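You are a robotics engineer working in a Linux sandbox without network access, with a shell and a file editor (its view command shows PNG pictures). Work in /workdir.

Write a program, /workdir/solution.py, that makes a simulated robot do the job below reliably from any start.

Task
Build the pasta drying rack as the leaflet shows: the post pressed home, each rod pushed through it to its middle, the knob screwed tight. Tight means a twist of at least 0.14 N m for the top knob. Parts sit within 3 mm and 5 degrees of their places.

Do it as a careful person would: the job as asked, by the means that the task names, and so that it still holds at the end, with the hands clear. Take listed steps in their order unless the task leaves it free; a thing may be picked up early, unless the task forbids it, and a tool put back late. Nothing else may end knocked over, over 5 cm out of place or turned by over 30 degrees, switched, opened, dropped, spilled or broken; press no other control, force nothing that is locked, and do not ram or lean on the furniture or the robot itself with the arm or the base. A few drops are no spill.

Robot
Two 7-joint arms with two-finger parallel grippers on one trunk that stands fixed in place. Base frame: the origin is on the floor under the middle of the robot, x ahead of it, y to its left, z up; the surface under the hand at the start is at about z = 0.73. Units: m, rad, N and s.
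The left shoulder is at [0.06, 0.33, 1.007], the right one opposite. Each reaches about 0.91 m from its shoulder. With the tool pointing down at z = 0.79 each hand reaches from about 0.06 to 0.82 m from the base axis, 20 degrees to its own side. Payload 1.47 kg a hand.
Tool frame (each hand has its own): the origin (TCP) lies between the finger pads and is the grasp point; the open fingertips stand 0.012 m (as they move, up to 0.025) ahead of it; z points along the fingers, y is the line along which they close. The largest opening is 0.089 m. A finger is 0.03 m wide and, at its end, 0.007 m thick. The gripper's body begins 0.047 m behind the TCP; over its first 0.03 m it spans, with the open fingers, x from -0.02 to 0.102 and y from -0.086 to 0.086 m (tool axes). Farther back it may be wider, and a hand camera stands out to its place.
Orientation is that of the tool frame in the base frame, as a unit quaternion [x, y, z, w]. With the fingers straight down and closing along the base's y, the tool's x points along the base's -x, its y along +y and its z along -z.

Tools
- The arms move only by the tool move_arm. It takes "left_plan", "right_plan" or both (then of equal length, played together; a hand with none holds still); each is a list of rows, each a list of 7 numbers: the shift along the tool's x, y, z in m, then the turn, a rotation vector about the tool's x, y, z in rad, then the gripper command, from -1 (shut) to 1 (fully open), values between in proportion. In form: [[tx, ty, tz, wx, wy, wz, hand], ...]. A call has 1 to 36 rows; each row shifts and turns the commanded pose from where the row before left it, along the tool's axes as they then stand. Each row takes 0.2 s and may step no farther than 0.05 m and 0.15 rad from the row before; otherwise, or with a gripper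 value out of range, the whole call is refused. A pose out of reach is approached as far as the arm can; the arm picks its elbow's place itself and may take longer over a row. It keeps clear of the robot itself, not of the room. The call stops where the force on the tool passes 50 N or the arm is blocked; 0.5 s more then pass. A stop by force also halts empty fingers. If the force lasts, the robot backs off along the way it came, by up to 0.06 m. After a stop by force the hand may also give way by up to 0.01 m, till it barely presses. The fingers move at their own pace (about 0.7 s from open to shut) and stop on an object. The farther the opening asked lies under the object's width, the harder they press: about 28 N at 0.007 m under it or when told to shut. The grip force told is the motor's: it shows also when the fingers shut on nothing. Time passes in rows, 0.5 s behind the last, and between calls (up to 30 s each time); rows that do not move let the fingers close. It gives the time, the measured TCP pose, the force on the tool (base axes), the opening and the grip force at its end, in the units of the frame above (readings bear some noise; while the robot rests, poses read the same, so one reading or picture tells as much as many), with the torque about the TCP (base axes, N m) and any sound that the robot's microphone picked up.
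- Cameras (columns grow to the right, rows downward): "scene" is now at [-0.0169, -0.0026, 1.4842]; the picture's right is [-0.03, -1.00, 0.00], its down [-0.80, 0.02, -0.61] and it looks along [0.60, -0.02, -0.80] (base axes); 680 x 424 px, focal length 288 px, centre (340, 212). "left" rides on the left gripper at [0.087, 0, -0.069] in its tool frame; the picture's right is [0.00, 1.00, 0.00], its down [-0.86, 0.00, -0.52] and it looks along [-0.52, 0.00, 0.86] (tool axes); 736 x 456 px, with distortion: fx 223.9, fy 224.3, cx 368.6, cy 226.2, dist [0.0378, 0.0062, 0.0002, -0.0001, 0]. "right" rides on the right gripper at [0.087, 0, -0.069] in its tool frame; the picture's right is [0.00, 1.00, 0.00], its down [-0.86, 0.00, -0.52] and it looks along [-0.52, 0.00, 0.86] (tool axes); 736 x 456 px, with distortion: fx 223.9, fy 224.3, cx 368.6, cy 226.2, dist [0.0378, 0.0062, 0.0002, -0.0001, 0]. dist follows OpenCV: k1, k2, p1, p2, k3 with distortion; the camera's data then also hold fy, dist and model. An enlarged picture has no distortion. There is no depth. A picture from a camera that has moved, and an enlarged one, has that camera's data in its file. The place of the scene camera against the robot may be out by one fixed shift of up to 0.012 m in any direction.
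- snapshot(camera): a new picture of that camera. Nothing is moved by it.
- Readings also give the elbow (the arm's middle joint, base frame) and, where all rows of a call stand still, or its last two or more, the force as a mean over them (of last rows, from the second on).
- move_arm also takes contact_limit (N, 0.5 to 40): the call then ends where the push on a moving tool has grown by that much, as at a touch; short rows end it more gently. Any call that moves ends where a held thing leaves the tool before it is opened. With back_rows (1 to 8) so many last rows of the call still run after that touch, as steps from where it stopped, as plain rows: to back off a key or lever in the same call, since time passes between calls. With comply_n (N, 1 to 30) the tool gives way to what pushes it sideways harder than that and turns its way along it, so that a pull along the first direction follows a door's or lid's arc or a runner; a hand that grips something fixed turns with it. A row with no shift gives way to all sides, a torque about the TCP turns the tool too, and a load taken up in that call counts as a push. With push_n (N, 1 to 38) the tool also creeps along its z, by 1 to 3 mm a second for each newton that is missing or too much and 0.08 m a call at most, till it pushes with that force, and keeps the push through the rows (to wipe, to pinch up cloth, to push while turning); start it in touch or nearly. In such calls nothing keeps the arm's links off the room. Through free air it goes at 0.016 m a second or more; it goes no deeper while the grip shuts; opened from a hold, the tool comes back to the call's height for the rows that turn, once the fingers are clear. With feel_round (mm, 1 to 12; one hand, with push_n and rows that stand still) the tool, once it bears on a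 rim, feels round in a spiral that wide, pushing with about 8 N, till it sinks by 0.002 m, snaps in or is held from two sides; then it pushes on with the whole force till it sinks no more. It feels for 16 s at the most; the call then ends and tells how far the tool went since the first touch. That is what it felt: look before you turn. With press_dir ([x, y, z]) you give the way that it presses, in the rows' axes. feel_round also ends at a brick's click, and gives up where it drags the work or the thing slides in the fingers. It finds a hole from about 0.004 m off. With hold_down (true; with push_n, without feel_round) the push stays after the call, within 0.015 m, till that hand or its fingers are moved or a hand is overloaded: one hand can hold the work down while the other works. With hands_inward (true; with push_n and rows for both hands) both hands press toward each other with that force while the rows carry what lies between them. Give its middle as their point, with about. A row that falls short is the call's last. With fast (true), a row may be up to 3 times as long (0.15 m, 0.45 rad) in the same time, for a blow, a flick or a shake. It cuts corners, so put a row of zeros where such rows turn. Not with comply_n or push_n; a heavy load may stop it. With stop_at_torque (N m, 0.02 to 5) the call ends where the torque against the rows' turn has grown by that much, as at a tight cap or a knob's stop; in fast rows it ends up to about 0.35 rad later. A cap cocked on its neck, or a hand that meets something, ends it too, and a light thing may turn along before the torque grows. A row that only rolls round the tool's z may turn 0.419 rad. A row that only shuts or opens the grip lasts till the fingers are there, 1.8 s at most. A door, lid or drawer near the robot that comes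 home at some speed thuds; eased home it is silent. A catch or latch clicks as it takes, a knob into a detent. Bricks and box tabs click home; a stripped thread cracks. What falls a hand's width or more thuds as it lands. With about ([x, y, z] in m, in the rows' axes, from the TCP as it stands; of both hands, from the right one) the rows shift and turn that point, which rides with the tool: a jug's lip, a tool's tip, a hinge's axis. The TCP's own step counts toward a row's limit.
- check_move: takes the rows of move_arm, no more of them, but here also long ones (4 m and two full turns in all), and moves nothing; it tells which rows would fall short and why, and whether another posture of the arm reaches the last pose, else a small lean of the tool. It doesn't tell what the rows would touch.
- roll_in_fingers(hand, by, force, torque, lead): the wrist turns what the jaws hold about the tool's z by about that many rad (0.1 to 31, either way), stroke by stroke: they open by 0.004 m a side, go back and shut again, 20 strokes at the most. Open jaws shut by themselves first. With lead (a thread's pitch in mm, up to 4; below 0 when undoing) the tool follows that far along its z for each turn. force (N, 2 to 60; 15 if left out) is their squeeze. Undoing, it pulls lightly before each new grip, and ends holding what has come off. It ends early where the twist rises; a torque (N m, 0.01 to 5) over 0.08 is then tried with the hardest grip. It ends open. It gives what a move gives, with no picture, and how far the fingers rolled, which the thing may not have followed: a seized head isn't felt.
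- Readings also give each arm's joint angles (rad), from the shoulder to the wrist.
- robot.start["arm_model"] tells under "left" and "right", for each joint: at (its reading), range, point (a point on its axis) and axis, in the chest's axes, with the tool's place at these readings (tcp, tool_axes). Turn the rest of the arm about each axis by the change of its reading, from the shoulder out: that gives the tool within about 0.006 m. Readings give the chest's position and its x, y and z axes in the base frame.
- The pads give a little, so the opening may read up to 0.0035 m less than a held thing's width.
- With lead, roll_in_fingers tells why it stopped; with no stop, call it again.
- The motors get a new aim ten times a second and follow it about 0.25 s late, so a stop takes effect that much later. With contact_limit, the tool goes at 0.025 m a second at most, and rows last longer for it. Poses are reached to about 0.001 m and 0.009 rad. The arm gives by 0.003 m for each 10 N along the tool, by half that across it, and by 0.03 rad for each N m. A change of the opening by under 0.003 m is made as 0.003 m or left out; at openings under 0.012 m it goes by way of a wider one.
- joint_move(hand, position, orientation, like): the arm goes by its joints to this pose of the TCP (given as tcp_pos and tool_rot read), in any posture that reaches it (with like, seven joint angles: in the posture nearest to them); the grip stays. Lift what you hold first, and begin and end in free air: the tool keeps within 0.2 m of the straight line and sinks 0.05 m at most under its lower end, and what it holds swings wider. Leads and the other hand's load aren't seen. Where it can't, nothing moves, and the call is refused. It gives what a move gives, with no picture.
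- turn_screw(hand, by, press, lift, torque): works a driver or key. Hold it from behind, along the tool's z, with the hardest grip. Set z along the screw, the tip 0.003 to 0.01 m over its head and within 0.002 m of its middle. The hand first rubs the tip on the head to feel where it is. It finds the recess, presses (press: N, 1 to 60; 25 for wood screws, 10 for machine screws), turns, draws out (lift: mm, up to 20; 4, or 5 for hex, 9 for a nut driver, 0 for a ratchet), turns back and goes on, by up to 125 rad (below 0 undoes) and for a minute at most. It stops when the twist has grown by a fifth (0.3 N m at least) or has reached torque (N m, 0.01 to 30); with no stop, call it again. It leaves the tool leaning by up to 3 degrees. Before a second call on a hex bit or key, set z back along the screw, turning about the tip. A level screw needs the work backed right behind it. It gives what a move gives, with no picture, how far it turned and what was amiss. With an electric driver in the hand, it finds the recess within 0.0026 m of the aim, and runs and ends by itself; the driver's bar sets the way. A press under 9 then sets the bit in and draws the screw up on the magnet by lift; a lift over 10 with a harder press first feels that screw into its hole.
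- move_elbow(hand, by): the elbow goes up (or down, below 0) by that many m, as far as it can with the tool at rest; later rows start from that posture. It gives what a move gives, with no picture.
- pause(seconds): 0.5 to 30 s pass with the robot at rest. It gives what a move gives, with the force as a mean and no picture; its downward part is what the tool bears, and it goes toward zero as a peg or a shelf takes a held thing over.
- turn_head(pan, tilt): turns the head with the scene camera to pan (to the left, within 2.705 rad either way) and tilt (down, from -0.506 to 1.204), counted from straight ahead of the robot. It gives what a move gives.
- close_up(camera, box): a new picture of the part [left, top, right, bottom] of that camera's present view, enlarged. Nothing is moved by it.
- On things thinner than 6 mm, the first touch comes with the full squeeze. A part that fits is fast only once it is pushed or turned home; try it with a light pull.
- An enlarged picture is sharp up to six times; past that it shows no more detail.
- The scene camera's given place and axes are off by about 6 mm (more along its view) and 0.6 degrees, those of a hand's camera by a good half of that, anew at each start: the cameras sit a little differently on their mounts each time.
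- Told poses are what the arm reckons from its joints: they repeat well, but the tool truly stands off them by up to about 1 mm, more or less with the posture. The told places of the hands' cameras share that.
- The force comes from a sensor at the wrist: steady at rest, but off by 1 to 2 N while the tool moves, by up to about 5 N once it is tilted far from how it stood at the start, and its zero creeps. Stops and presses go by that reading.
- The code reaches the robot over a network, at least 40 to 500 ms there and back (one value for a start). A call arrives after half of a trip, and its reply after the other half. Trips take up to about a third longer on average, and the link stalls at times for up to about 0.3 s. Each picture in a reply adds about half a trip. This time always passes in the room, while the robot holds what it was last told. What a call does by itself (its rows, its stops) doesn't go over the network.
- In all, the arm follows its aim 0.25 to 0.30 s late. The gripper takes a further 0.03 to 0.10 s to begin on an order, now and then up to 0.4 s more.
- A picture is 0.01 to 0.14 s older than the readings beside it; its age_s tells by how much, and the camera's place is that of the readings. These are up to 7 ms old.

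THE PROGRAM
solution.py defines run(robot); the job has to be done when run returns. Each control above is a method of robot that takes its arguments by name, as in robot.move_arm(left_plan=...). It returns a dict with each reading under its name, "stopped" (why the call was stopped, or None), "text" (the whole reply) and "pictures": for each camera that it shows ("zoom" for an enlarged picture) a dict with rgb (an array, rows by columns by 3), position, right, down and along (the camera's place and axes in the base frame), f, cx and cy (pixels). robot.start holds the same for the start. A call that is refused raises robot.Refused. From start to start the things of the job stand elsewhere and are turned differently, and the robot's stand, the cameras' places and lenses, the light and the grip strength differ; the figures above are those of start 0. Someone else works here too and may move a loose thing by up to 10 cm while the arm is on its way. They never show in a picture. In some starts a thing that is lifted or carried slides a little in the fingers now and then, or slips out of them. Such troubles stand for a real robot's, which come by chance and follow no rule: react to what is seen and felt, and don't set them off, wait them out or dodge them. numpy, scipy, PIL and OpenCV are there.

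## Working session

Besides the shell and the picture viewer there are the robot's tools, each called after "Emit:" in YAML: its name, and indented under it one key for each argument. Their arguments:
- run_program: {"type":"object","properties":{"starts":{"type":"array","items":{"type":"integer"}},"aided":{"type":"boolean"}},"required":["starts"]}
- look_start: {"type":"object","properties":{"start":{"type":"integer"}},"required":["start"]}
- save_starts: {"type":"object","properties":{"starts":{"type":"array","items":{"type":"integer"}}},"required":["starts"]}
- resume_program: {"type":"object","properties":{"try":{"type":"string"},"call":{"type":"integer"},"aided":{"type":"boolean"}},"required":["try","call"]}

Start 0 reads:
t: 0.0
left_tcp_pos: [0.425, 0.183, 1.0367]
left_tool_rot: [0.0, 1.0, 0.0, 0.0]
left_contact_force: [0.1, 0.1, 0.0]
left_wrist_torque: [-0.02, 0.01, 0.0]
left_opening: 0.0888
left_finger_force: 0.1
left_joint angles: [0.682, -0.3, -0.26, 2.136, -0.079, 1.297, -2.688]
left_elbow: [0.0389, 0.3649, 1.302]
right_tcp_pos: [0.4432, -0.1342, 1.0611]
right_tool_rot: [0.001, 1.0, 0.001, 0.0]
right_contact_force: [0.0, 0.0, 0.0]
right_wrist_torque: [0.0, -0.01, 0.0]
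right_opening: 0.0888
right_finger_force: 0.1
right_joint angles: [0.979, -0.188, -0.459, 1.951, -0.084, 1.36, -2.595]
right_elbow: [0.074, -0.3501, 1.3042]
chest position: [-0.0001, -0.0001, 1.007]
chest axes: [[1.0, 0.0, 0.0], [0.0, 1.0, 0.0], [0.0, 0.0, 1.0]]
head pan, tilt: [-0.03, 0.922]
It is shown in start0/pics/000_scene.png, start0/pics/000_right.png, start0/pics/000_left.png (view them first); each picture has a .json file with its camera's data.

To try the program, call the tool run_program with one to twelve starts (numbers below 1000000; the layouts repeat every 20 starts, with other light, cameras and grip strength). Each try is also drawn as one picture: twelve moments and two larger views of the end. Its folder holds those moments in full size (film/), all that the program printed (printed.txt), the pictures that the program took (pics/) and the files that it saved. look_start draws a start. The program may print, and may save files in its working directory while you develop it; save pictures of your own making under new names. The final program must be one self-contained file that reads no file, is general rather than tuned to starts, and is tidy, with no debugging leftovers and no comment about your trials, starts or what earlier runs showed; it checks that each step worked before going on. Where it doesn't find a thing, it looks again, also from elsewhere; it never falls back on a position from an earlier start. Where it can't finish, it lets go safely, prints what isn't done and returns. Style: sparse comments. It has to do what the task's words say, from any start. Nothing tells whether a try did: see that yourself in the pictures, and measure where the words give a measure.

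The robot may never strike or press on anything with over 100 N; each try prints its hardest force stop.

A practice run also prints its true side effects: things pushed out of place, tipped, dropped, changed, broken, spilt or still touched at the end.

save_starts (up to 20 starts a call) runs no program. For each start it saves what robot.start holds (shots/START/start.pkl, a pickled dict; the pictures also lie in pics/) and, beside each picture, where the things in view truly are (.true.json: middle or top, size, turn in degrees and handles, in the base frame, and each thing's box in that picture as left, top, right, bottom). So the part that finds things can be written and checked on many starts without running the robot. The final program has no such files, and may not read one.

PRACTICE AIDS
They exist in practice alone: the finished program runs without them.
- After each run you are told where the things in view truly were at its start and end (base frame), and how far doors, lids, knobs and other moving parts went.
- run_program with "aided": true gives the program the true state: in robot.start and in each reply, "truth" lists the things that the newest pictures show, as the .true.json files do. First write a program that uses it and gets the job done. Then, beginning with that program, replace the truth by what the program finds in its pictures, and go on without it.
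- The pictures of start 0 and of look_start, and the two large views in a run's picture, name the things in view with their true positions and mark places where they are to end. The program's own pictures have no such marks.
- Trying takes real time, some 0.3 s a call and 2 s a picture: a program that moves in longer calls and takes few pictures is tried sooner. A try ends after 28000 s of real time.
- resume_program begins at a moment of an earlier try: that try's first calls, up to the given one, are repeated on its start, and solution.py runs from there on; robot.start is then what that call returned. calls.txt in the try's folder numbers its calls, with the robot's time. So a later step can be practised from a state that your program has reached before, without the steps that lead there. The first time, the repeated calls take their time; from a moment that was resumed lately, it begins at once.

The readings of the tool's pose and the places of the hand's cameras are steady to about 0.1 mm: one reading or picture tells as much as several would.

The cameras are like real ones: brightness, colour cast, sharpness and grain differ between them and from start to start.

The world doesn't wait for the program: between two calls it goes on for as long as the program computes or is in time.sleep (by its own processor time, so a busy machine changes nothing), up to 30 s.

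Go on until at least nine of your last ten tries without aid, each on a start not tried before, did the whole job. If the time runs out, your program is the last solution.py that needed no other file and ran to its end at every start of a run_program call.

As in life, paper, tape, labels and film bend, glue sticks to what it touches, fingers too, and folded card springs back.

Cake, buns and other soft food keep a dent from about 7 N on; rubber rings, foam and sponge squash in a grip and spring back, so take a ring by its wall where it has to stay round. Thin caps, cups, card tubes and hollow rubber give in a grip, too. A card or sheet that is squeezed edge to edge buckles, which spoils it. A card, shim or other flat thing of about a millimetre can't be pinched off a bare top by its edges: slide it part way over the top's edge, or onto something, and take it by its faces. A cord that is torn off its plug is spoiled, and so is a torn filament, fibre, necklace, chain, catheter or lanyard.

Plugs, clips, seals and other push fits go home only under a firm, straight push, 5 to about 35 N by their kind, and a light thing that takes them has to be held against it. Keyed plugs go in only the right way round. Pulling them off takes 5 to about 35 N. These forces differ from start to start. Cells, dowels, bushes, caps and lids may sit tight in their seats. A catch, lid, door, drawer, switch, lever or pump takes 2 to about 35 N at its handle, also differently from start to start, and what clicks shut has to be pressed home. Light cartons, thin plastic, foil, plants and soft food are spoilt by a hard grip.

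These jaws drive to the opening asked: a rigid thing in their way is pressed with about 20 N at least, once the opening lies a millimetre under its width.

```bash
cd /workdir; ls -laR . | head -50; cat start0/pics/*.json; nproc; free -g; python3 -c "import cv2, scipy, numpy; print(cv2.__version__, scipy.__version__, numpy.__version__)"
```

```text
.:
total 16
drwxr-xr-x  4 agent agent 4096 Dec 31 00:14 .
drwxr-xr-x 22 root  root  4096 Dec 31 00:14 ..
drwxr-xr-x  2 agent agent 4096 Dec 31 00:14 pics
drwxr-xr-x  3 agent agent 4096 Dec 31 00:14 start0

./pics:
total 8
drwxr-xr-x 2 agent agent 4096 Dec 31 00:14 .
drwxr-xr-x 4 agent agent 4096 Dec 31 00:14 ..

./start0:
total 12
drwxr-xr-x 3 agent agent 4096 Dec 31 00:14 .
drwxr-xr-x 4 agent agent 4096 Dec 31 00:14 ..
drwxr-xr-x 2 agent agent 4096 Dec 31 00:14 pics

./start0/pics:
total 1276
drwxr-xr-x 2 agent agent   4096 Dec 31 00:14 .
drwxr-xr-x 3 agent agent   4096 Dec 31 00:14 ..
-rw-r--r-- 1 agent agent    270 Jan  1  1970 000_left.json
-rw-r--r-- 1 agent agent 411066 Jan  1  1970 000_left.png
-rw-r--r-- 1 agent agent    274 Jan  1  1970 000_right.json
-rw-r--r-- 1 agent agent 488732 Jan  1  1970 000_right.png
-rw-r--r-- 1 agent agent    200 Jan  1  1970 000_scene.json
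-rw-r--r-- 1 agent agent 377197 Jan  1  1970 000_scene.png
{"position": [0.3382, 0.1834, 1.1063], "right": [0.0007, 1.0, 0.001], "down": [0.8559, -0.0011, 0.517], "along": [0.517, 0.0005, -0.8559], "f": 223.9, "cx": 368.6, "cy": 226.2, "fy": 224.3, "dist": [0.0378, 0.0062, 0.0002, -0.0001, 0], "model": "radial", "age_s": 0.065}{"position": [0.3567, -0.1342, 1.1295], "right": [0.0023, 1.0, 0.0021], "down": [0.8558, -0.0031, 0.5173], "along": [0.5173, 0.0007, -0.8558], "f": 223.9, "cx": 368.6, "cy": 226.2, "fy": 224.3, "dist": [0.0378, 0.0062, 0.0002, -0.0001, 0], "model": "radial", "age_s": 0.066}{"position": [-0.0169, -0.0026, 1.4842], "right": [-0.0301, -0.9995, 0.0], "down": [-0.7958, 0.024, -0.6051], "along": [0.6048, -0.0182, -0.7962], "f": 287.8, "cx": 340.0, "cy": 212.0, "age_s": 0.074}2
               total        used        free      shared  buff/cache   available
Mem:               3           0           3           0           0           3
Swap:              0           0           0
4.12.0 1.16.1 2.3.5
```

View /workdir/start0/pics/000_scene.png

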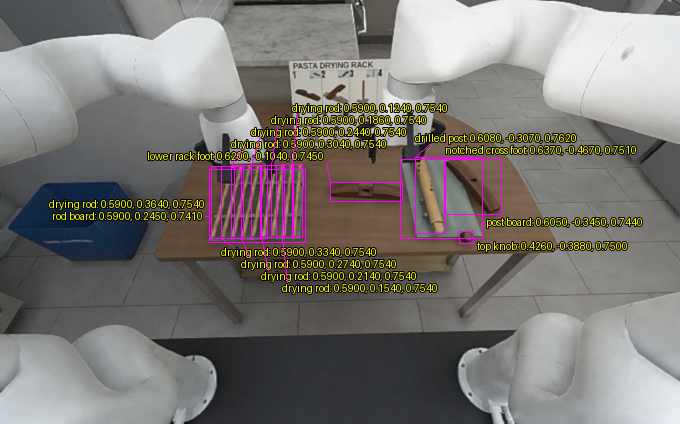

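View /workdir/start0/pics/000_right.png

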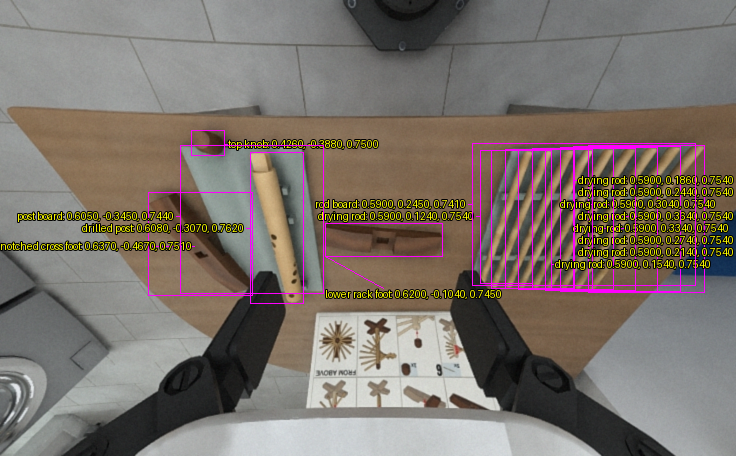

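View /workdir/start0/pics/000_left.png

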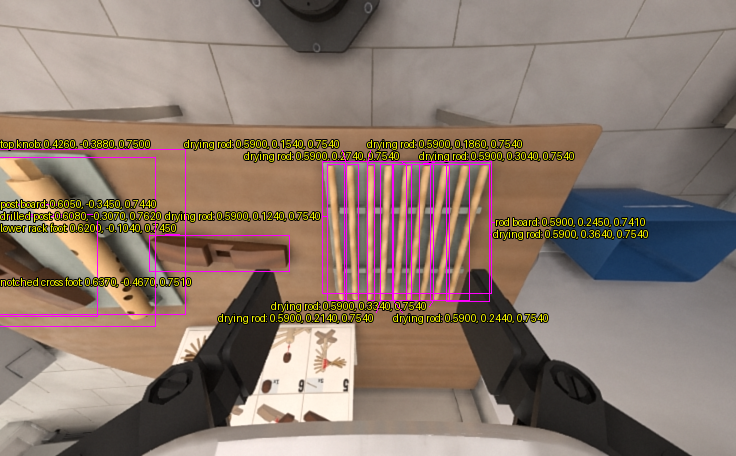

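Emit:
save_starts:
  starts: [0,1,2,3,4,5,6,7,8,9,10,11,12,13,14,15,16,17,18,19]

```text
shots/0: start.pkl, pics/000_scene.true.json, pics/000_right.true.json, pics/000_left.true.json
shots/1: start.pkl, pics/000_scene.true.json, pics/000_right.true.json, pics/000_left.true.json
shots/2: start.pkl, pics/000_scene.true.json, pics/000_right.true.json, pics/000_left.true.json
shots/3: start.pkl, pics/000_scene.true.json, pics/000_right.true.json, pics/000_left.true.json
shots/4: start.pkl, pics/000_scene.true.json, pics/000_right.true.json, pics/000_left.true.json
shots/5: start.pkl, pics/000_scene.true.json, pics/000_right.true.json, pics/000_left.true.json
shots/6: start.pkl, pics/000_scene.true.json, pics/000_right.true.json, pics/000_left.true.json
shots/7: start.pkl, pics/000_scene.true.json, pics/000_right.true.json, pics/000_left.true.json
shots/8: start.pkl, pics/000_scene.true.json, pics/000_right.true.json, pics/000_left.true.json
shots/9: start.pkl, pics/000_scene.true.json, pics/000_right.true.json, pics/000_left.true.json
shots/10: start.pkl, pics/000_scene.true.json, pics/000_right.true.json, pics/000_left.true.json
shots/11: start.pkl, pics/000_scene.true.json, pics/000_right.true.json, pics/000_left.true.json
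shots/12: start.pkl, pics/000_scene.true.json, pics/000_right.true.json, pics/000_left.true.json
shots/13: start.pkl, pics/000_scene.true.json, pics/000_right.true.json, pics/000_left.true.json
shots/14: start.pkl, pics/000_scene.true.json, pics/000_right.true.json, pics/000_left.true.json
shots/15: start.pkl, pics/000_scene.true.json, pics/000_right.true.json, pics/000_left.true.json
shots/16: start.pkl, pics/000_scene.true.json, pics/000_right.true.json, pics/000_left.true.json
shots/17: start.pkl, pics/000_scene.true.json, pics/000_right.true.json, pics/000_left.true.json
shots/18: start.pkl, pics/000_scene.true.json, pics/000_right.true.json, pics/000_left.true.json
shots/19: start.pkl, pics/000_scene.true.json, pics/000_right.true.json, pics/000_left.true.json
```

```bash
cd /workdir; ls -R shots/0; cat shots/0/pics/000_scene.true.json; python3 -c "
import pickle
d=pickle.load(open('shots/0/start.pkl','rb'))
for k,v in d.items():
    if k=='pictures':
        for c,p in v.items():
            print(c,{a:(b if a!='rgb' else b.shape) for a,b in p.items()})
    else: print(k,repr(v))
"
```

```text
shots/0:
pics
start.pkl

shots/0/pics:
000_left.json
000_left.png
000_left.true.json
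000_right.json
000_right.png
000_right.true.json
000_scene.json
000_scene.png
000_scene.true.json
{"time_s": 0.0, "things": [{"name": "lower rack foot", "centre": [0.62, -0.104, 0.745], "size": [0.24, 0.046, 0.03], "yaw": -96.0, "tilt": 0, "foot_top_z": [0.73, 0.76], "box": [330, 182, 402, 201]}, {"name": "notched cross foot", "centre": [0.637, -0.467, 0.751], "size": [0.046, 0.24, 0.03], "yaw": 111.0, "tilt": 5, "foot_top_z": [0.73, 0.772], "box": [445, 158, 501, 214]}, {"name": "drying rod", "centre": [0.59, 0.364, 0.754], "size": [0.3, 0.012, 0.012], "yaw": 0.0, "tilt": 11, "foot_top_z": [0.747, 0.761], "box": [211, 166, 234, 238]}, {"name": "drying rod", "centre": [0.59, 0.334, 0.754], "size": [0.3, 0.012, 0.012], "yaw": 0.0, "tilt": 11, "foot_top_z": [0.747, 0.761], "box": [221, 166, 243, 238]}, {"name": "drying rod", "centre": [0.59, 0.304, 0.754], "size": [0.3, 0.012, 0.012], "yaw": 0.0, "tilt": 11, "foot_top_z": [0.747, 0.761], "box": [231, 165, 251, 238]}, {"name": "drying rod", "centre": [0.59, 0.274, 0.754], "size": [0.3, 0.012, 0.012], "yaw": 0.0, "tilt": 11, "foot_top_z": [0.747, 0.761], "box": [241, 165, 260, 238]}, {"name": "drying rod", "centre": [0.59, 0.244, 0.754], "size": [0.3, 0.012, 0.012], "yaw": 0.0, "tilt": 11, "foot_top_z": [0.747, 0.761], "box": [251, 165, 267, 238]}, {"name": "drying rod", "centre": [0.59, 0.214, 0.754], "size": [0.3, 0.012, 0.012], "yaw": 0.0, "tilt": 11, "foot_top_z": [0.747, 0.761], "box": [261, 165, 276, 237]}, {"name": "drying rod", "centre": [0.59, 0.186, 0.754], "size": [0.3, 0.012, 0.012], "yaw": 0.0, "tilt": 11, "foot_top_z": [0.747, 0.761], "box": [271, 165, 284, 237]}, {"name": "drying rod", "centre": [0.59, 0.154, 0.754], "size": [0.3, 0.012, 0.012], "yaw": 0.0, "tilt": 11, "foot_top_z": [0.747, 0.761], "box": [282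, 164, 293, 237]}, {"name": "drying rod", "centre": [0.59, 0.124, 0.754], "size": [0.3, 0.012, 0.012], "yaw": 0.0, "tilt": 11, "foot_top_z": [0.747, 0.761], "box": [292, 164, 302, 237]}, {"name": "drilled post", "centre": [0.608, -0.307, 0.762], "size": [0.036, 0.036, 0.34], "yaw": -90.0, "tilt": 90, "foot_top_z": [0.741, 0.782], "box": [415, 157, 444, 233]}, {"name": "top knob", "centre": [0.426, -0.388, 0.75], "size": [0.033, 0.033, 0.03], "yaw": 50.0, "tilt": 25, "foot_top_z": [0.727, 0.774], "box": [459, 231, 473, 243]}, {"name": "rod board", "centre": [0.59, 0.245, 0.741], "size": [0.274, 0.3, 0.022], "yaw": -90.0, "tilt": 0, "foot_top_z": [0.73, 0.752], "box": [209, 169, 305, 242]}, {"name": "post board", "centre": [0.605, -0.345, 0.744], "size": [0.2, 0.34, 0.028], "yaw": -90.0, "tilt": 0, "foot_top_z": [0.73, 0.758], "box": [400, 159, 482, 238]}]}stopped None
text 't: 0.0\nleft_tcp_pos: [0.425, 0.183, 1.0367]\nleft_tool_rot: [0.0, 1.0, 0.0, 0.0]\nleft_contact_force: [0.1, 0.1, 0.0]\nleft_wrist_torque: [-0.02, 0.01, 0.0]\nleft_opening: 0.0888\nleft_finger_force: 0.1\nleft_joint angles: [0.682, -0.3, -0.26, 2.136, -0.079, 1.297, -2.688]\nleft_elbow: [0.0389, 0.3649, 1.302]\nright_tcp_pos: [0.4432, -0.1342, 1.0611]\nright_tool_rot: [0.001, 1.0, 0.001, 0.0]\nright_contact_force: [0.0, 0.0, 0.0]\nright_wrist_torque: [0.0, -0.01, 0.0]\nright_opening: 0.0888\nright_finger_force: 0.1\nright_joint angles: [0.979, -0.188, -0.459, 1.951, -0.084, 1.36, -2.595]\nright_elbow: [0.074, -0.3501, 1.3042]\nchest position: [-0.0001, -0.0001, 1.007]\nchest axes: [[1.0, 0.0, 0.0], [0.0, 1.0, 0.0], [0.0, 0.0, 1.0]]\nhead pan, tilt: [-0.03, 0.922]'
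t 0.0
left_tcp_pos [0.425, 0.183, 1.0367]
left_tool_rot [0.0, 1.0, 0.0, 0.0]
left_contact_force [0.1, 0.1, 0.0]
left_wrist_torque [-0.02, 0.01, 0.0]
left_opening 0.0888
left_finger_force 0.1
left_joint angles [0.682, -0.3, -0.26, 2.136, -0.079, 1.297, -2.688]
left_elbow [0.0389, 0.3649, 1.302]
right_tcp_pos [0.4432, -0.1342, 1.0611]
right_tool_rot [0.001, 1.0, 0.001, 0.0]
right_contact_force [0.0, 0.0, 0.0]
right_wrist_torque [0.0, -0.01, 0.0]
right_opening 0.0888
right_finger_force 0.1
right_joint angles [0.979, -0.188, -0.459, 1.951, -0.084, 1.36, -2.595]
right_elbow [0.074, -0.3501, 1.3042]
chest position [-0.0001, -0.0001, 1.007]
chest axes [[1.0, 0.0, 0.0], [0.0, 1.0, 0.0], [0.0, 0.0, 1.0]]
head pan, tilt [-0.03, 0.922]
scene {'position': array([-0.0169, -0.0026,  1.4842]), 'right': array([-0.0301, -0.9995,  0.    ]), 'down': array([-0.7958,  0.024 , -0.6051]), 'along': array([ 0.6048, -0.0182, -0.7962]), 'f': 287.8, 'cx': 340.0, 'cy': 212.0, 'age_s': 0.074, 'rgb': (424, 680, 3)}
right {'position': array([ 0.3567, -0.1342,  1.1295]), 'right': array([0.0023, 1.    , 0.0021]), 'down': array([ 0.8558, -0.0031,  0.5173]), 'along': array([ 5.173e-01,  7.000e-04, -8.558e-01]), 'f': 223.9, 'cx': 368.6, 'cy': 226.2, 'fy': 224.3, 'dist': array([ 0.0378,  0.0062,  0.0002, -0.0001,  0.    ]), 'model': 'radial', 'age_s': 0.066, 'rgb': (456, 736, 3)}
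left {'position': array([0.3382, 0.1834, 1.1063]), 'right': array([7.e-04, 1.e+00, 1.e-03]), 'down': array([ 0.8559, -0.0011,  0.517 ]), 'along': array([ 5.170e-01,  5.000e-04, -8.559e-01]), 'f': 223.9, 'cx': 368.6, 'cy': 226.2, 'fy': 224.3, 'dist': array([ 0.0378,  0.0062,  0.0002, -0.0001,  0.    ]), 'model': 'radial', 'age_s': 0.065, 'rgb': (456, 736, 3)}
arm_model {'left': {'at': [0.68225, -0.3002, -0.26075, 2.13611, -0.07924, 1.29678, -2.68746], 'range': [[-3.05433, 3.05433], [-2.02458, 2.05949], [-3.05433, 3.05433], [-0.05236, 3.15905], [-3.05433, 3.05433], [-1.65806, 3.10669], [-3.05433, 3.05433]], 'point': [[0.06, 0.33, 0.0], [0.06, 0.33, 0.0], [-0.0072, 0.3846, 0.2799], [0.0389, 0.3646, 0.2949], [0.3567, 0.2163, 0.2766], [0.3567, 0.2163, 0.2766], [0.425, 0.183, 0.1796]], 'axis': [[0.0, 0.0, -1.0], [0.6305, 0.7762, 0.0], [0.2295, -0.1864, -0.9553], [0.418, 0.9053, -0.0762], [-0.8651, 0.4223, 0.2706], [0.4386, 0.8987, -0.0001], [0.0, 0.0001, 1.0]], 'slides': [False, False, False, False, False, False, False], 'tcp': [0.425, 0.1829, 0.0298], 'tool_axes': [[-1.0, -0.0001, 0.0], [-0.0001, 1.0, -0.0001], [0.0, -0.0001, -1.0]]}, 'right': {'at': [0.97913, -0.18867, -0.45937, 1.95145, -0.0843, 1.35944, -2.59583], 'range': [[-3.05433, 3.05433], [-2.02458, 2.05949], [-3.05433, 3.05433], [-0.05236, 3.15905], [-3.05433, 3.05433], [-1.65806, 3.10669], [-3.05433, 3.05433]], 'point': [[0.06, -0.33, 0.0], [0.06, -0.33, 0.0], [0.0293, -0.3756, 0.2878], [0.0744, -0.3502, 0.2966], [0.3781, -0.174, 0.3006], [0.3781, -0.174, 0.3006], [0.4432, -0.1345, 0.2037]], 'axis': [[0.0, 0.0, 1.0], [-0.83, 0.5578, 0.0], [-0.1046, -0.1557, 0.9822], [-0.501, 0.8614, 0.0832], [0.8365, 0.5067, -0.2089], [-0.518, 0.8554, 0.0009], [0.0003, 0.0012, -1.0]], 'slides': [False, False, False, False, False, False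, False], 'tcp': [0.4432, -0.1343, 0.0539], 'tool_axes': [[-1.0, 0.0013, -0.0003], [0.0013, 1.0, 0.0012], [0.0003, 0.0012, -1.0]]}}
```

```bash
cd /workdir; python3 -c "
import json,pickle
for s in range(20):
    T={}
    for c in ['scene','left','right']:
        d=json.load(open(f'shots/{s}/pics/000_{c}.true.json'))
        for t in d['things']:
            T.setdefault(t['name'],{})[tuple(t['centre'])]=t
    d=pickle.load(open(f'shots/{s}/start.pkl','rb'))
    print('---',s,d['left_tcp_pos'],d['right_tcp_pos'],d['head pan, tilt'], d['chest position'])
    for n,v in T.items():
        v=list(v.values())
        t=v[0]
        print('  ',n,len(v),t['centre'],t['size'],t['yaw'],t['tilt'],t['foot_top_z'],{k:t[k] for k in t if k not in('name','centre','size','yaw','tilt','foot_top_z','box')})
"; python3 -c "
from PIL import Image
W=Image.new('RGB',(680*3,424*4))
for i in range(12):
    W.paste(Image.open(f'/workdir/shots/{i}/pics/000_scene.png'),((i%3)*680,(i//3)*424))
W.save('/workdir/m.png')"
```

```text
--- 0 [0.425, 0.183, 1.0367] [0.4432, -0.1342, 1.0611] [-0.03, 0.922] [-0.0001, -0.0001, 1.007]
   lower rack foot 1 [0.62, -0.104, 0.745] [0.24, 0.046, 0.03] -96.0 0 [0.73, 0.76] {}
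   notched cross foot 1 [0.637, -0.467, 0.751] [0.046, 0.24, 0.03] 111.0 5 [0.73, 0.772] {}
   drying rod 9 [0.59, 0.364, 0.754] [0.3, 0.012, 0.012] 0.0 11 [0.747, 0.761] {}
   drilled post 1 [0.608, -0.307, 0.762] [0.036, 0.036, 0.34] -90.0 90 [0.741, 0.782] {}
   top knob 1 [0.426, -0.388, 0.75] [0.033, 0.033, 0.03] 50.0 25 [0.727, 0.774] {}
   rod board 1 [0.59, 0.245, 0.741] [0.274, 0.3, 0.022] -90.0 0 [0.73, 0.752] {}
   post board 1 [0.605, -0.345, 0.744] [0.2, 0.34, 0.028] -90.0 0 [0.73, 0.758] {}
--- 1 [0.3999, 0.3415, 1.0369] [0.389, -0.0453, 1.0824] [0.044, 1.007] [0.0001, 0.0, 1.0068]
   lower rack foot 1 [0.477, 0.029, 0.745] [0.24, 0.046, 0.03] -97.0 0 [0.73, 0.76] {}
   notched cross foot 1 [0.507, -0.374, 0.751] [0.046, 0.24, 0.03] -54.0 4 [0.73, 0.772] {}
   drying rod 9 [0.44, 0.464, 0.754] [0.3, 0.012, 0.012] 0.0 11 [0.747, 0.761] {}
   drilled post 1 [0.458, -0.207, 0.762] [0.036, 0.036, 0.34] -90.0 90 [0.741, 0.782] {}
   top knob 1 [0.289, -0.147, 0.753] [0.033, 0.033, 0.03] -88.0 0 [0.738, 0.768] {}
   rod board 1 [0.44, 0.345, 0.741] [0.274, 0.3, 0.022] -90.0 0 [0.73, 0.752] {}
   post board 1 [0.455, -0.245, 0.744] [0.2, 0.34, 0.028] -90.0 0 [0.73, 0.758] {}
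--- 2 [0.4437, 0.1315, 1.009] [0.5431, -0.3213, 1.0296] [-0.213, 0.702] [-0.0, -0.0, 1.007]
   lower rack foot 1 [0.663, -0.123, 0.745] [0.24, 0.046, 0.03] -86.0 0 [0.73, 0.76] {}
   notched cross foot 1 [0.614, -0.532, 0.751] [0.046, 0.24, 0.03] -7.0 3 [0.73, 0.772] {}
   drying rod 9 [0.64, 0.314, 0.754] [0.3, 0.012, 0.012] 0.0 11 [0.747, 0.761] {}
   drilled post 1 [0.658, -0.357, 0.762] [0.036, 0.036, 0.34] -90.0 90 [0.741, 0.782] {}
   top knob 1 [0.489, -0.472, 0.753] [0.033, 0.033, 0.03] 137.0 0 [0.738, 0.768] {}
   post board 1 [0.655, -0.395, 0.744] [0.2, 0.34, 0.028] -90.0 0 [0.73, 0.758] {}
   rod board 1 [0.64, 0.195, 0.741] [0.274, 0.3, 0.022] -90.0 0 [0.73, 0.752] {}
--- 3 [0.4611, 0.2693, 1.0239] [0.4315, -0.1676, 0.9981] [-0.091, 0.953] [0.0001, -0.0001, 1.007]
   lower rack foot 1 [0.51, -0.071, 0.745] [0.24, 0.046, 0.03] -92.0 0 [0.73, 0.76] {}
   notched cross foot 1 [0.487, -0.474, 0.751] [0.046, 0.24, 0.03] -166.0 3 [0.73, 0.773] {}
   drying rod 9 [0.49, 0.364, 0.754] [0.3, 0.012, 0.012] 0.0 11 [0.747, 0.761] {}
   drilled post 1 [0.508, -0.307, 0.762] [0.036, 0.036, 0.34] -90.0 90 [0.741, 0.782] {}
   top knob 1 [0.402, -0.424, 0.753] [0.033, 0.033, 0.03] -79.0 0 [0.738, 0.768] {}
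   rod board 1 [0.49, 0.245, 0.741] [0.274, 0.3, 0.022] -90.0 0 [0.73, 0.752] {}
   post board 1 [0.505, -0.345, 0.744] [0.2, 0.34, 0.028] -90.0 0 [0.73, 0.758] {}
   pasta rack leaflet 1 [0.82, -0.065, 0.863] [0.42, 0.193, 0.265] -90.0 0 [0.73, 0.995] {}
--- 4 [0.6016, 0.1975, 0.9755] [0.4201, -0.1944, 1.0305] [-0.288, 0.888] [-0.0002, 0.0001, 1.0069]
   lower rack foot 1 [0.623, -0.139, 0.745] [0.24, 0.046, 0.03] -95.0 0 [0.73, 0.76] {}
   notched cross foot 1 [0.702, -0.554, 0.752] [0.046, 0.24, 0.03] 82.0 10 [0.73, 0.773] {}
   drying rod 9 [0.59, 0.264, 0.754] [0.3, 0.012, 0.012] 0.0 11 [0.747, 0.761] {}
   drilled post 1 [0.608, -0.407, 0.762] [0.036, 0.036, 0.34] -90.0 90 [0.741, 0.782] {}
   top knob 1 [0.433, -0.576, 0.745] [0.033, 0.033, 0.03] -77.0 0 [0.73, 0.76] {}
   rod board 1 [0.59, 0.145, 0.741] [0.274, 0.3, 0.022] -90.0 0 [0.73, 0.752] {}
   post board 1 [0.605, -0.445, 0.744] [0.2, 0.34, 0.028] -90.0 0 [0.73, 0.758] {}
--- 5 [0.4419, 0.1374, 1.044] [0.4223, -0.1892, 1.0239] [-0.216, 0.93] [-0.0001, 0.0001, 1.007]
   lower rack foot 1 [0.624, -0.129, 0.745] [0.24, 0.046, 0.03] -85.0 0 [0.73, 0.76] {}
   notched cross foot 1 [0.654, -0.535, 0.75] [0.046, 0.24, 0.03] 76.0 5 [0.73, 0.77] {}
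   drying rod 9 [0.59, 0.314, 0.754] [0.3, 0.012, 0.012] 0.0 11 [0.747, 0.761] {}
   drilled post 1 [0.592, -0.363, 0.762] [0.036, 0.036, 0.34] -89.0 90 [0.741, 0.782] {}
   top knob 1 [0.529, -0.421, 0.753] [0.033, 0.033, 0.03] -45.0 0 [0.738, 0.768] {}
   rod board 1 [0.59, 0.195, 0.741] [0.274, 0.3, 0.022] -90.0 0 [0.73, 0.752] {}
   post board 1 [0.59, -0.401, 0.744] [0.2, 0.34, 0.028] -89.0 0 [0.73, 0.758] {}
--- 6 [0.4435, 0.2974, 0.986] [0.4624, -0.0238, 1.0459] [0.065, 0.955] [-0.0, -0.0001, 1.0071]
   lower rack foot 1 [0.569, 0.055, 0.745] [0.24, 0.046, 0.03] -95.0 0 [0.73, 0.76] {}
   notched cross foot 1 [0.468, -0.363, 0.75] [0.046, 0.24, 0.03] -90.0 12 [0.73, 0.769] {}
   drying rod 9 [0.54, 0.464, 0.754] [0.3, 0.012, 0.012] 0.0 11 [0.747, 0.761] {}
   drilled post 1 [0.558, -0.207, 0.762] [0.036, 0.036, 0.34] -90.0 90 [0.741, 0.782] {}
   top knob 1 [0.581, -0.265, 0.753] [0.033, 0.033, 0.03] -2.0 0 [0.738, 0.768] {}
   rod board 1 [0.54, 0.345, 0.741] [0.274, 0.3, 0.022] -90.0 0 [0.73, 0.752] {}
   post board 1 [0.555, -0.245, 0.744] [0.2, 0.34, 0.028] -90.0 0 [0.73, 0.758] {}
--- 7 [0.4188, 0.1971, 1.0628] [0.6053, -0.2494, 0.9963] [-0.058, 0.983] [-0.0002, -0.0, 1.007]
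   lower rack foot 1 [0.52, -0.096, 0.745] [0.24, 0.046, 0.03] -89.0 0 [0.73, 0.76] {}
   notched cross foot 1 [0.516, -0.421, 0.753] [0.046, 0.24, 0.03] -90.0 0 [0.738, 0.768] {}
   drying rod 9 [0.49, 0.364, 0.754] [0.3, 0.012, 0.012] 0.0 11 [0.747, 0.761] {}
   drilled post 1 [0.479, -0.328, 0.762] [0.036, 0.036, 0.34] -90.0 90 [0.741, 0.782] {}
   top knob 1 [0.349, -0.452, 0.753] [0.033, 0.033, 0.03] -105.0 0 [0.738, 0.768] {}
   post board 1 [0.476, -0.366, 0.744] [0.2, 0.34, 0.028] -90.0 0 [0.73, 0.758] {}
   rod board 1 [0.49, 0.245, 0.741] [0.274, 0.3, 0.022] -90.0 0 [0.73, 0.752] {}
   pasta rack leaflet 1 [0.854, -0.044, 0.863] [0.42, 0.193, 0.265] -91.0 0 [0.73, 0.995] {}
--- 8 [0.4204, 0.1943, 1.0639] [0.4446, -0.1293, 1.0257] [-0.073, 0.901] [-0.0001, -0.0, 1.0069]
   lower rack foot 1 [0.637, -0.111, 0.745] [0.24, 0.046, 0.03] -90.0 0 [0.73, 0.76] {}
   notched cross foot 1 [0.489, -0.484, 0.751] [0.046, 0.24, 0.03] 3.0 3 [0.73, 0.773] {}
   drying rod 9 [0.59, 0.364, 0.754] [0.3, 0.012, 0.012] 0.0 11 [0.747, 0.761] {}
   drilled post 1 [0.597, -0.318, 0.762] [0.036, 0.036, 0.34] -92.0 90 [0.741, 0.782] {}
   top knob 1 [0.45, -0.255, 0.753] [0.033, 0.033, 0.03] -104.0 0 [0.738, 0.768] {}
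   rod board 1 [0.59, 0.245, 0.741] [0.274, 0.3, 0.022] -90.0 0 [0.73, 0.752] {}
   post board 1 [0.592, -0.356, 0.744] [0.2, 0.34, 0.028] -92.0 0 [0.73, 0.758] {}
--- 9 [0.4446, 0.1294, 1.0303] [0.4086, -0.2185, 1.0538] [-0.093, 0.955] [-0.0001, 0.0001, 1.007]
   lower rack foot 1 [0.52, -0.095, 0.745] [0.24, 0.046, 0.03] -100.0 0 [0.73, 0.76] {}
   notched cross foot 1 [0.548, -0.52, 0.75] [0.046, 0.24, 0.03] -79.0 7 [0.73, 0.77] {}
   drying rod 9 [0.49, 0.314, 0.754] [0.3, 0.012, 0.012] 0.0 11 [0.747, 0.761] {}
   drilled post 1 [0.508, -0.357, 0.762] [0.036, 0.036, 0.34] -90.0 90 [0.741, 0.782] {}
   top knob 1 [0.342, -0.514, 0.745] [0.033, 0.033, 0.03] -16.0 0 [0.73, 0.76] {}
   rod board 1 [0.49, 0.195, 0.741] [0.274, 0.3, 0.022] -90.0 0 [0.73, 0.752] {}
   post board 1 [0.505, -0.395, 0.744] [0.2, 0.34, 0.028] -90.0 0 [0.73, 0.758] {}
--- 10 [0.4335, 0.1628, 1.0662] [0.4291, -0.1721, 1.0378] [0.016, 0.909] [0.0001, -0.0, 1.0069]
   lower rack foot 1 [0.622, -0.063, 0.745] [0.24, 0.046, 0.03] -86.0 0 [0.73, 0.76] {}
   notched cross foot 1 [0.645, -0.4, 0.753] [0.046, 0.24, 0.03] -90.0 0 [0.738, 0.768] {}
   drying rod 9 [0.59, 0.364, 0.754] [0.3, 0.012, 0.012] 0.0 11 [0.747, 0.761] {}
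   drilled post 1 [0.608, -0.307, 0.762] [0.036, 0.036, 0.34] -90.0 90 [0.741, 0.782] {}
   top knob 1 [0.66, -0.479, 0.745] [0.033, 0.033, 0.03] -152.0 0 [0.73, 0.76] {}
   rod board 1 [0.59, 0.245, 0.741] [0.274, 0.3, 0.022] -90.0 0 [0.73, 0.752] {}
   post board 1 [0.605, -0.345, 0.744] [0.2, 0.34, 0.028] -90.0 0 [0.73, 0.758] {}
--- 11 [0.4182, 0.1983, 1.05] [0.4427, -0.134, 0.9917] [-0.208, 0.941] [0.0002, -0.0001, 1.0072]
   lower rack foot 1 [0.567, -0.08, 0.745] [0.24, 0.046, 0.03] -87.0 0 [0.73, 0.76] {}
   notched cross foot 1 [0.54, -0.473, 0.751] [0.046, 0.24, 0.03] 159.0 3 [0.73, 0.773] {}
   drying rod 9 [0.54, 0.364, 0.754] [0.3, 0.012, 0.012] 0.0 11 [0.747, 0.761] {}
   drilled post 1 [0.558, -0.307, 0.762] [0.036, 0.036, 0.34] -90.0 90 [0.741, 0.782] {}
   top knob 1 [0.375, -0.398, 0.75] [0.033, 0.033, 0.03] -111.0 23 [0.728, 0.772] {}
   rod board 1 [0.54, 0.245, 0.741] [0.274, 0.3, 0.022] -90.0 0 [0.73, 0.752] {}
   post board 1 [0.555, -0.345, 0.744] [0.2, 0.34, 0.028] -90.0 0 [0.73, 0.758] {}
--- 12 [0.4179, 0.1984, 1.0481] [0.4273, -0.1776, 1.0639] [-0.051, 0.895] [0.0001, 0.0, 1.0071]
   lower rack foot 1 [0.64, -0.055, 0.745] [0.24, 0.046, 0.03] -92.0 0 [0.73, 0.76] {}
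   notched cross foot 1 [0.679, -0.447, 0.753] [0.046, 0.24, 0.03] 70.0 0 [0.738, 0.768] {}
   drying rod 9 [0.59, 0.364, 0.754] [0.3, 0.012, 0.012] 0.0 11 [0.747, 0.761] {}
   drilled post 1 [0.597, -0.318, 0.762] [0.036, 0.036, 0.34] -89.0 90 [0.741, 0.782] {}
   top knob 1 [0.475, -0.377, 0.753] [0.033, 0.033, 0.03] -41.0 0 [0.738, 0.768] {}
   rod board 1 [0.59, 0.245, 0.741] [0.274, 0.3, 0.022] -90.0 0 [0.73, 0.752] {}
   post board 1 [0.595, -0.356, 0.744] [0.2, 0.34, 0.028] -89.0 0 [0.73, 0.758] {}
--- 13 [0.4707, 0.2423, 0.9905] [0.4291, -0.1727, 1.0707] [-0.127, 0.798] [0.0, -0.0, 1.0069]
   lower rack foot 1 [0.693, -0.042, 0.745] [0.24, 0.046, 0.03] -89.0 0 [0.73, 0.76] {}
   notched cross foot 1 [0.708, -0.476, 0.751] [0.046, 0.24, 0.03] -73.0 6 [0.73, 0.772] {}
   drying rod 9 [0.64, 0.364, 0.754] [0.3, 0.012, 0.012] 0.0 11 [0.747, 0.761] {}
   drilled post 1 [0.647, -0.315, 0.762] [0.036, 0.036, 0.34] -91.0 90 [0.741, 0.782] {}
   top knob 1 [0.492, -0.441, 0.753] [0.033, 0.033, 0.03] 142.0 0 [0.738, 0.768] {}
   rod board 1 [0.64, 0.245, 0.741] [0.274, 0.3, 0.022] -90.0 0 [0.73, 0.752] {}
   post board 1 [0.643, -0.353, 0.744] [0.2, 0.34, 0.028] -91.0 0 [0.73, 0.758] {}
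--- 14 [0.4028, 0.2274, 1.0493] [0.4221, -0.1895, 1.069] [-0.061, 0.922] [-0.0, -0.0001, 1.0072]
   lower rack foot 1 [0.566, -0.053, 0.745] [0.24, 0.046, 0.03] -173.0 0 [0.73, 0.76] {}
   notched cross foot 1 [0.647, -0.483, 0.75] [0.046, 0.24, 0.03] 104.0 12 [0.73, 0.769] {}
   drying rod 9 [0.54, 0.364, 0.754] [0.3, 0.012, 0.012] 0.0 11 [0.747, 0.761] {}
   drilled post 1 [0.558, -0.307, 0.762] [0.036, 0.036, 0.34] -90.0 90 [0.741, 0.782] {}
   top knob 1 [0.485, -0.48, 0.745] [0.033, 0.033, 0.03] 71.0 0 [0.73, 0.76] {}
   rod board 1 [0.54, 0.245, 0.741] [0.274, 0.3, 0.022] -90.0 0 [0.73, 0.752] {}
   post board 1 [0.555, -0.345, 0.744] [0.2, 0.34, 0.028] -90.0 0 [0.73, 0.758] {}
--- 15 [0.4133, 0.2084, 1.0602] [0.3816, -0.0872, 1.0754] [-0.168, 0.909] [0.0001, 0.0, 1.0071]
   lower rack foot 1 [0.569, -0.064, 0.745] [0.24, 0.046, 0.03] -91.0 0 [0.73, 0.76] {}
   notched cross foot 1 [0.563, -0.482, 0.751] [0.046, 0.24, 0.03] -133.0 3 [0.73, 0.772] {}
   drying rod 9 [0.54, 0.364, 0.754] [0.3, 0.012, 0.012] 0.0 11 [0.747, 0.761] {}
   drilled post 1 [0.558, -0.307, 0.762] [0.036, 0.036, 0.34] -90.0 90 [0.741, 0.782] {}
   top knob 1 [0.484, -0.251, 0.753] [0.033, 0.033, 0.03] -62.0 0 [0.738, 0.768] {}
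   rod board 1 [0.54, 0.245, 0.741] [0.274, 0.3, 0.022] -90.0 0 [0.73, 0.752] {}
--- 16 [0.4923, 0.209, 0.9944] [0.5843, -0.2977, 1.013] [-0.318, 0.806] [0.0, -0.0, 1.0071]
   lower rack foot 1 [0.667, -0.165, 0.745] [0.24, 0.046, 0.03] -95.0 0 [0.73, 0.76] {}
   notched cross foot 1 [0.584, -0.5, 0.753] [0.046, 0.24, 0.03] 107.0 0 [0.738, 0.768] {}
   drying rod 9 [0.64, 0.264, 0.754] [0.3, 0.012, 0.012] 0.0 11 [0.747, 0.761] {}
   drilled post 1 [0.658, -0.407, 0.762] [0.036, 0.036, 0.34] -90.0 90 [0.741, 0.782] {}
   top knob 1 [0.488, -0.353, 0.753] [0.033, 0.033, 0.03] -12.0 0 [0.738, 0.768] {}
   rod board 1 [0.64, 0.145, 0.741] [0.274, 0.3, 0.022] -90.0 0 [0.73, 0.752] {}
   post board 1 [0.655, -0.445, 0.744] [0.2, 0.34, 0.028] -90.0 0 [0.73, 0.758] {}
--- 17 [0.4189, 0.197, 1.0126] [0.4947, -0.1871, 0.9887] [-0.094, 0.92] [0.0002, -0.0001, 1.0069]
   lower rack foot 1 [0.56, -0.045, 0.745] [0.24, 0.046, 0.03] -101.0 0 [0.73, 0.76] {}
   notched cross foot 1 [0.595, -0.4, 0.753] [0.046, 0.24, 0.03] -90.0 0 [0.738, 0.768] {}
   drying rod 9 [0.54, 0.364, 0.754] [0.3, 0.012, 0.012] 0.0 11 [0.747, 0.761] {}
   drilled post 1 [0.558, -0.307, 0.762] [0.036, 0.036, 0.34] -90.0 90 [0.741, 0.782] {}
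   top knob 1 [0.488, -0.483, 0.745] [0.033, 0.033, 0.03] 154.0 0 [0.73, 0.76] {}
   post board 1 [0.555, -0.345, 0.744] [0.2, 0.34, 0.028] -90.0 0 [0.73, 0.758] {}
   rod board 1 [0.54, 0.245, 0.741] [0.274, 0.3, 0.022] -90.0 0 [0.73, 0.752] {}
   pasta rack leaflet 1 [0.87, -0.065, 0.863] [0.42, 0.193, 0.265] -90.0 0 [0.73, 0.995] {}
--- 18 [0.4214, 0.1911, 1.0112] [0.4339, -0.1616, 1.0619] [-0.29, 0.979] [0.0001, 0.0001, 1.007]
   lower rack foot 1 [0.573, -0.083, 0.745] [0.24, 0.046, 0.03] -89.0 0 [0.73, 0.76] {}
   notched cross foot 1 [0.484, -0.529, 0.745] [0.046, 0.24, 0.03] 86.0 0 [0.73, 0.76] {}
   drying rod 9 [0.54, 0.314, 0.754] [0.3, 0.012, 0.012] 0.0 11 [0.747, 0.761] {}
   drilled post 1 [0.558, -0.357, 0.762] [0.036, 0.036, 0.34] -90.0 90 [0.741, 0.782] {}
   top knob 1 [0.432, -0.417, 0.753] [0.033, 0.033, 0.03] 143.0 0 [0.738, 0.768] {}
   rod board 1 [0.54, 0.195, 0.741] [0.274, 0.3, 0.022] -90.0 0 [0.73, 0.752] {}
   post board 1 [0.555, -0.395, 0.744] [0.2, 0.34, 0.028] -90.0 0 [0.73, 0.758] {}
--- 19 [0.5529, 0.3319, 0.9932] [0.4516, -0.1005, 1.0185] [0.033, 0.92] [-0.0, -0.0001, 1.007]
   lower rack foot 1 [0.616, -0.032, 0.745] [0.24, 0.046, 0.03] 97.0 0 [0.73, 0.76] {}
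   notched cross foot 1 [0.643, -0.417, 0.751] [0.046, 0.24, 0.03] -130.0 4 [0.73, 0.773] {}
   drying rod 9 [0.59, 0.414, 0.754] [0.3, 0.012, 0.012] 0.0 11 [0.747, 0.761] {}
   drilled post 1 [0.608, -0.257, 0.762] [0.036, 0.036, 0.34] -90.0 90 [0.741, 0.782] {}
   top knob 1 [0.426, -0.394, 0.75] [0.033, 0.033, 0.03] -135.0 24 [0.727, 0.773] {}
   rod board 1 [0.59, 0.295, 0.741] [0.274, 0.3, 0.022] -90.0 0 [0.73, 0.752] {}
   post board 1 [0.605, -0.295, 0.744] [0.2, 0.34, 0.028] -90.0 0 [0.73, 0.758] {}
```

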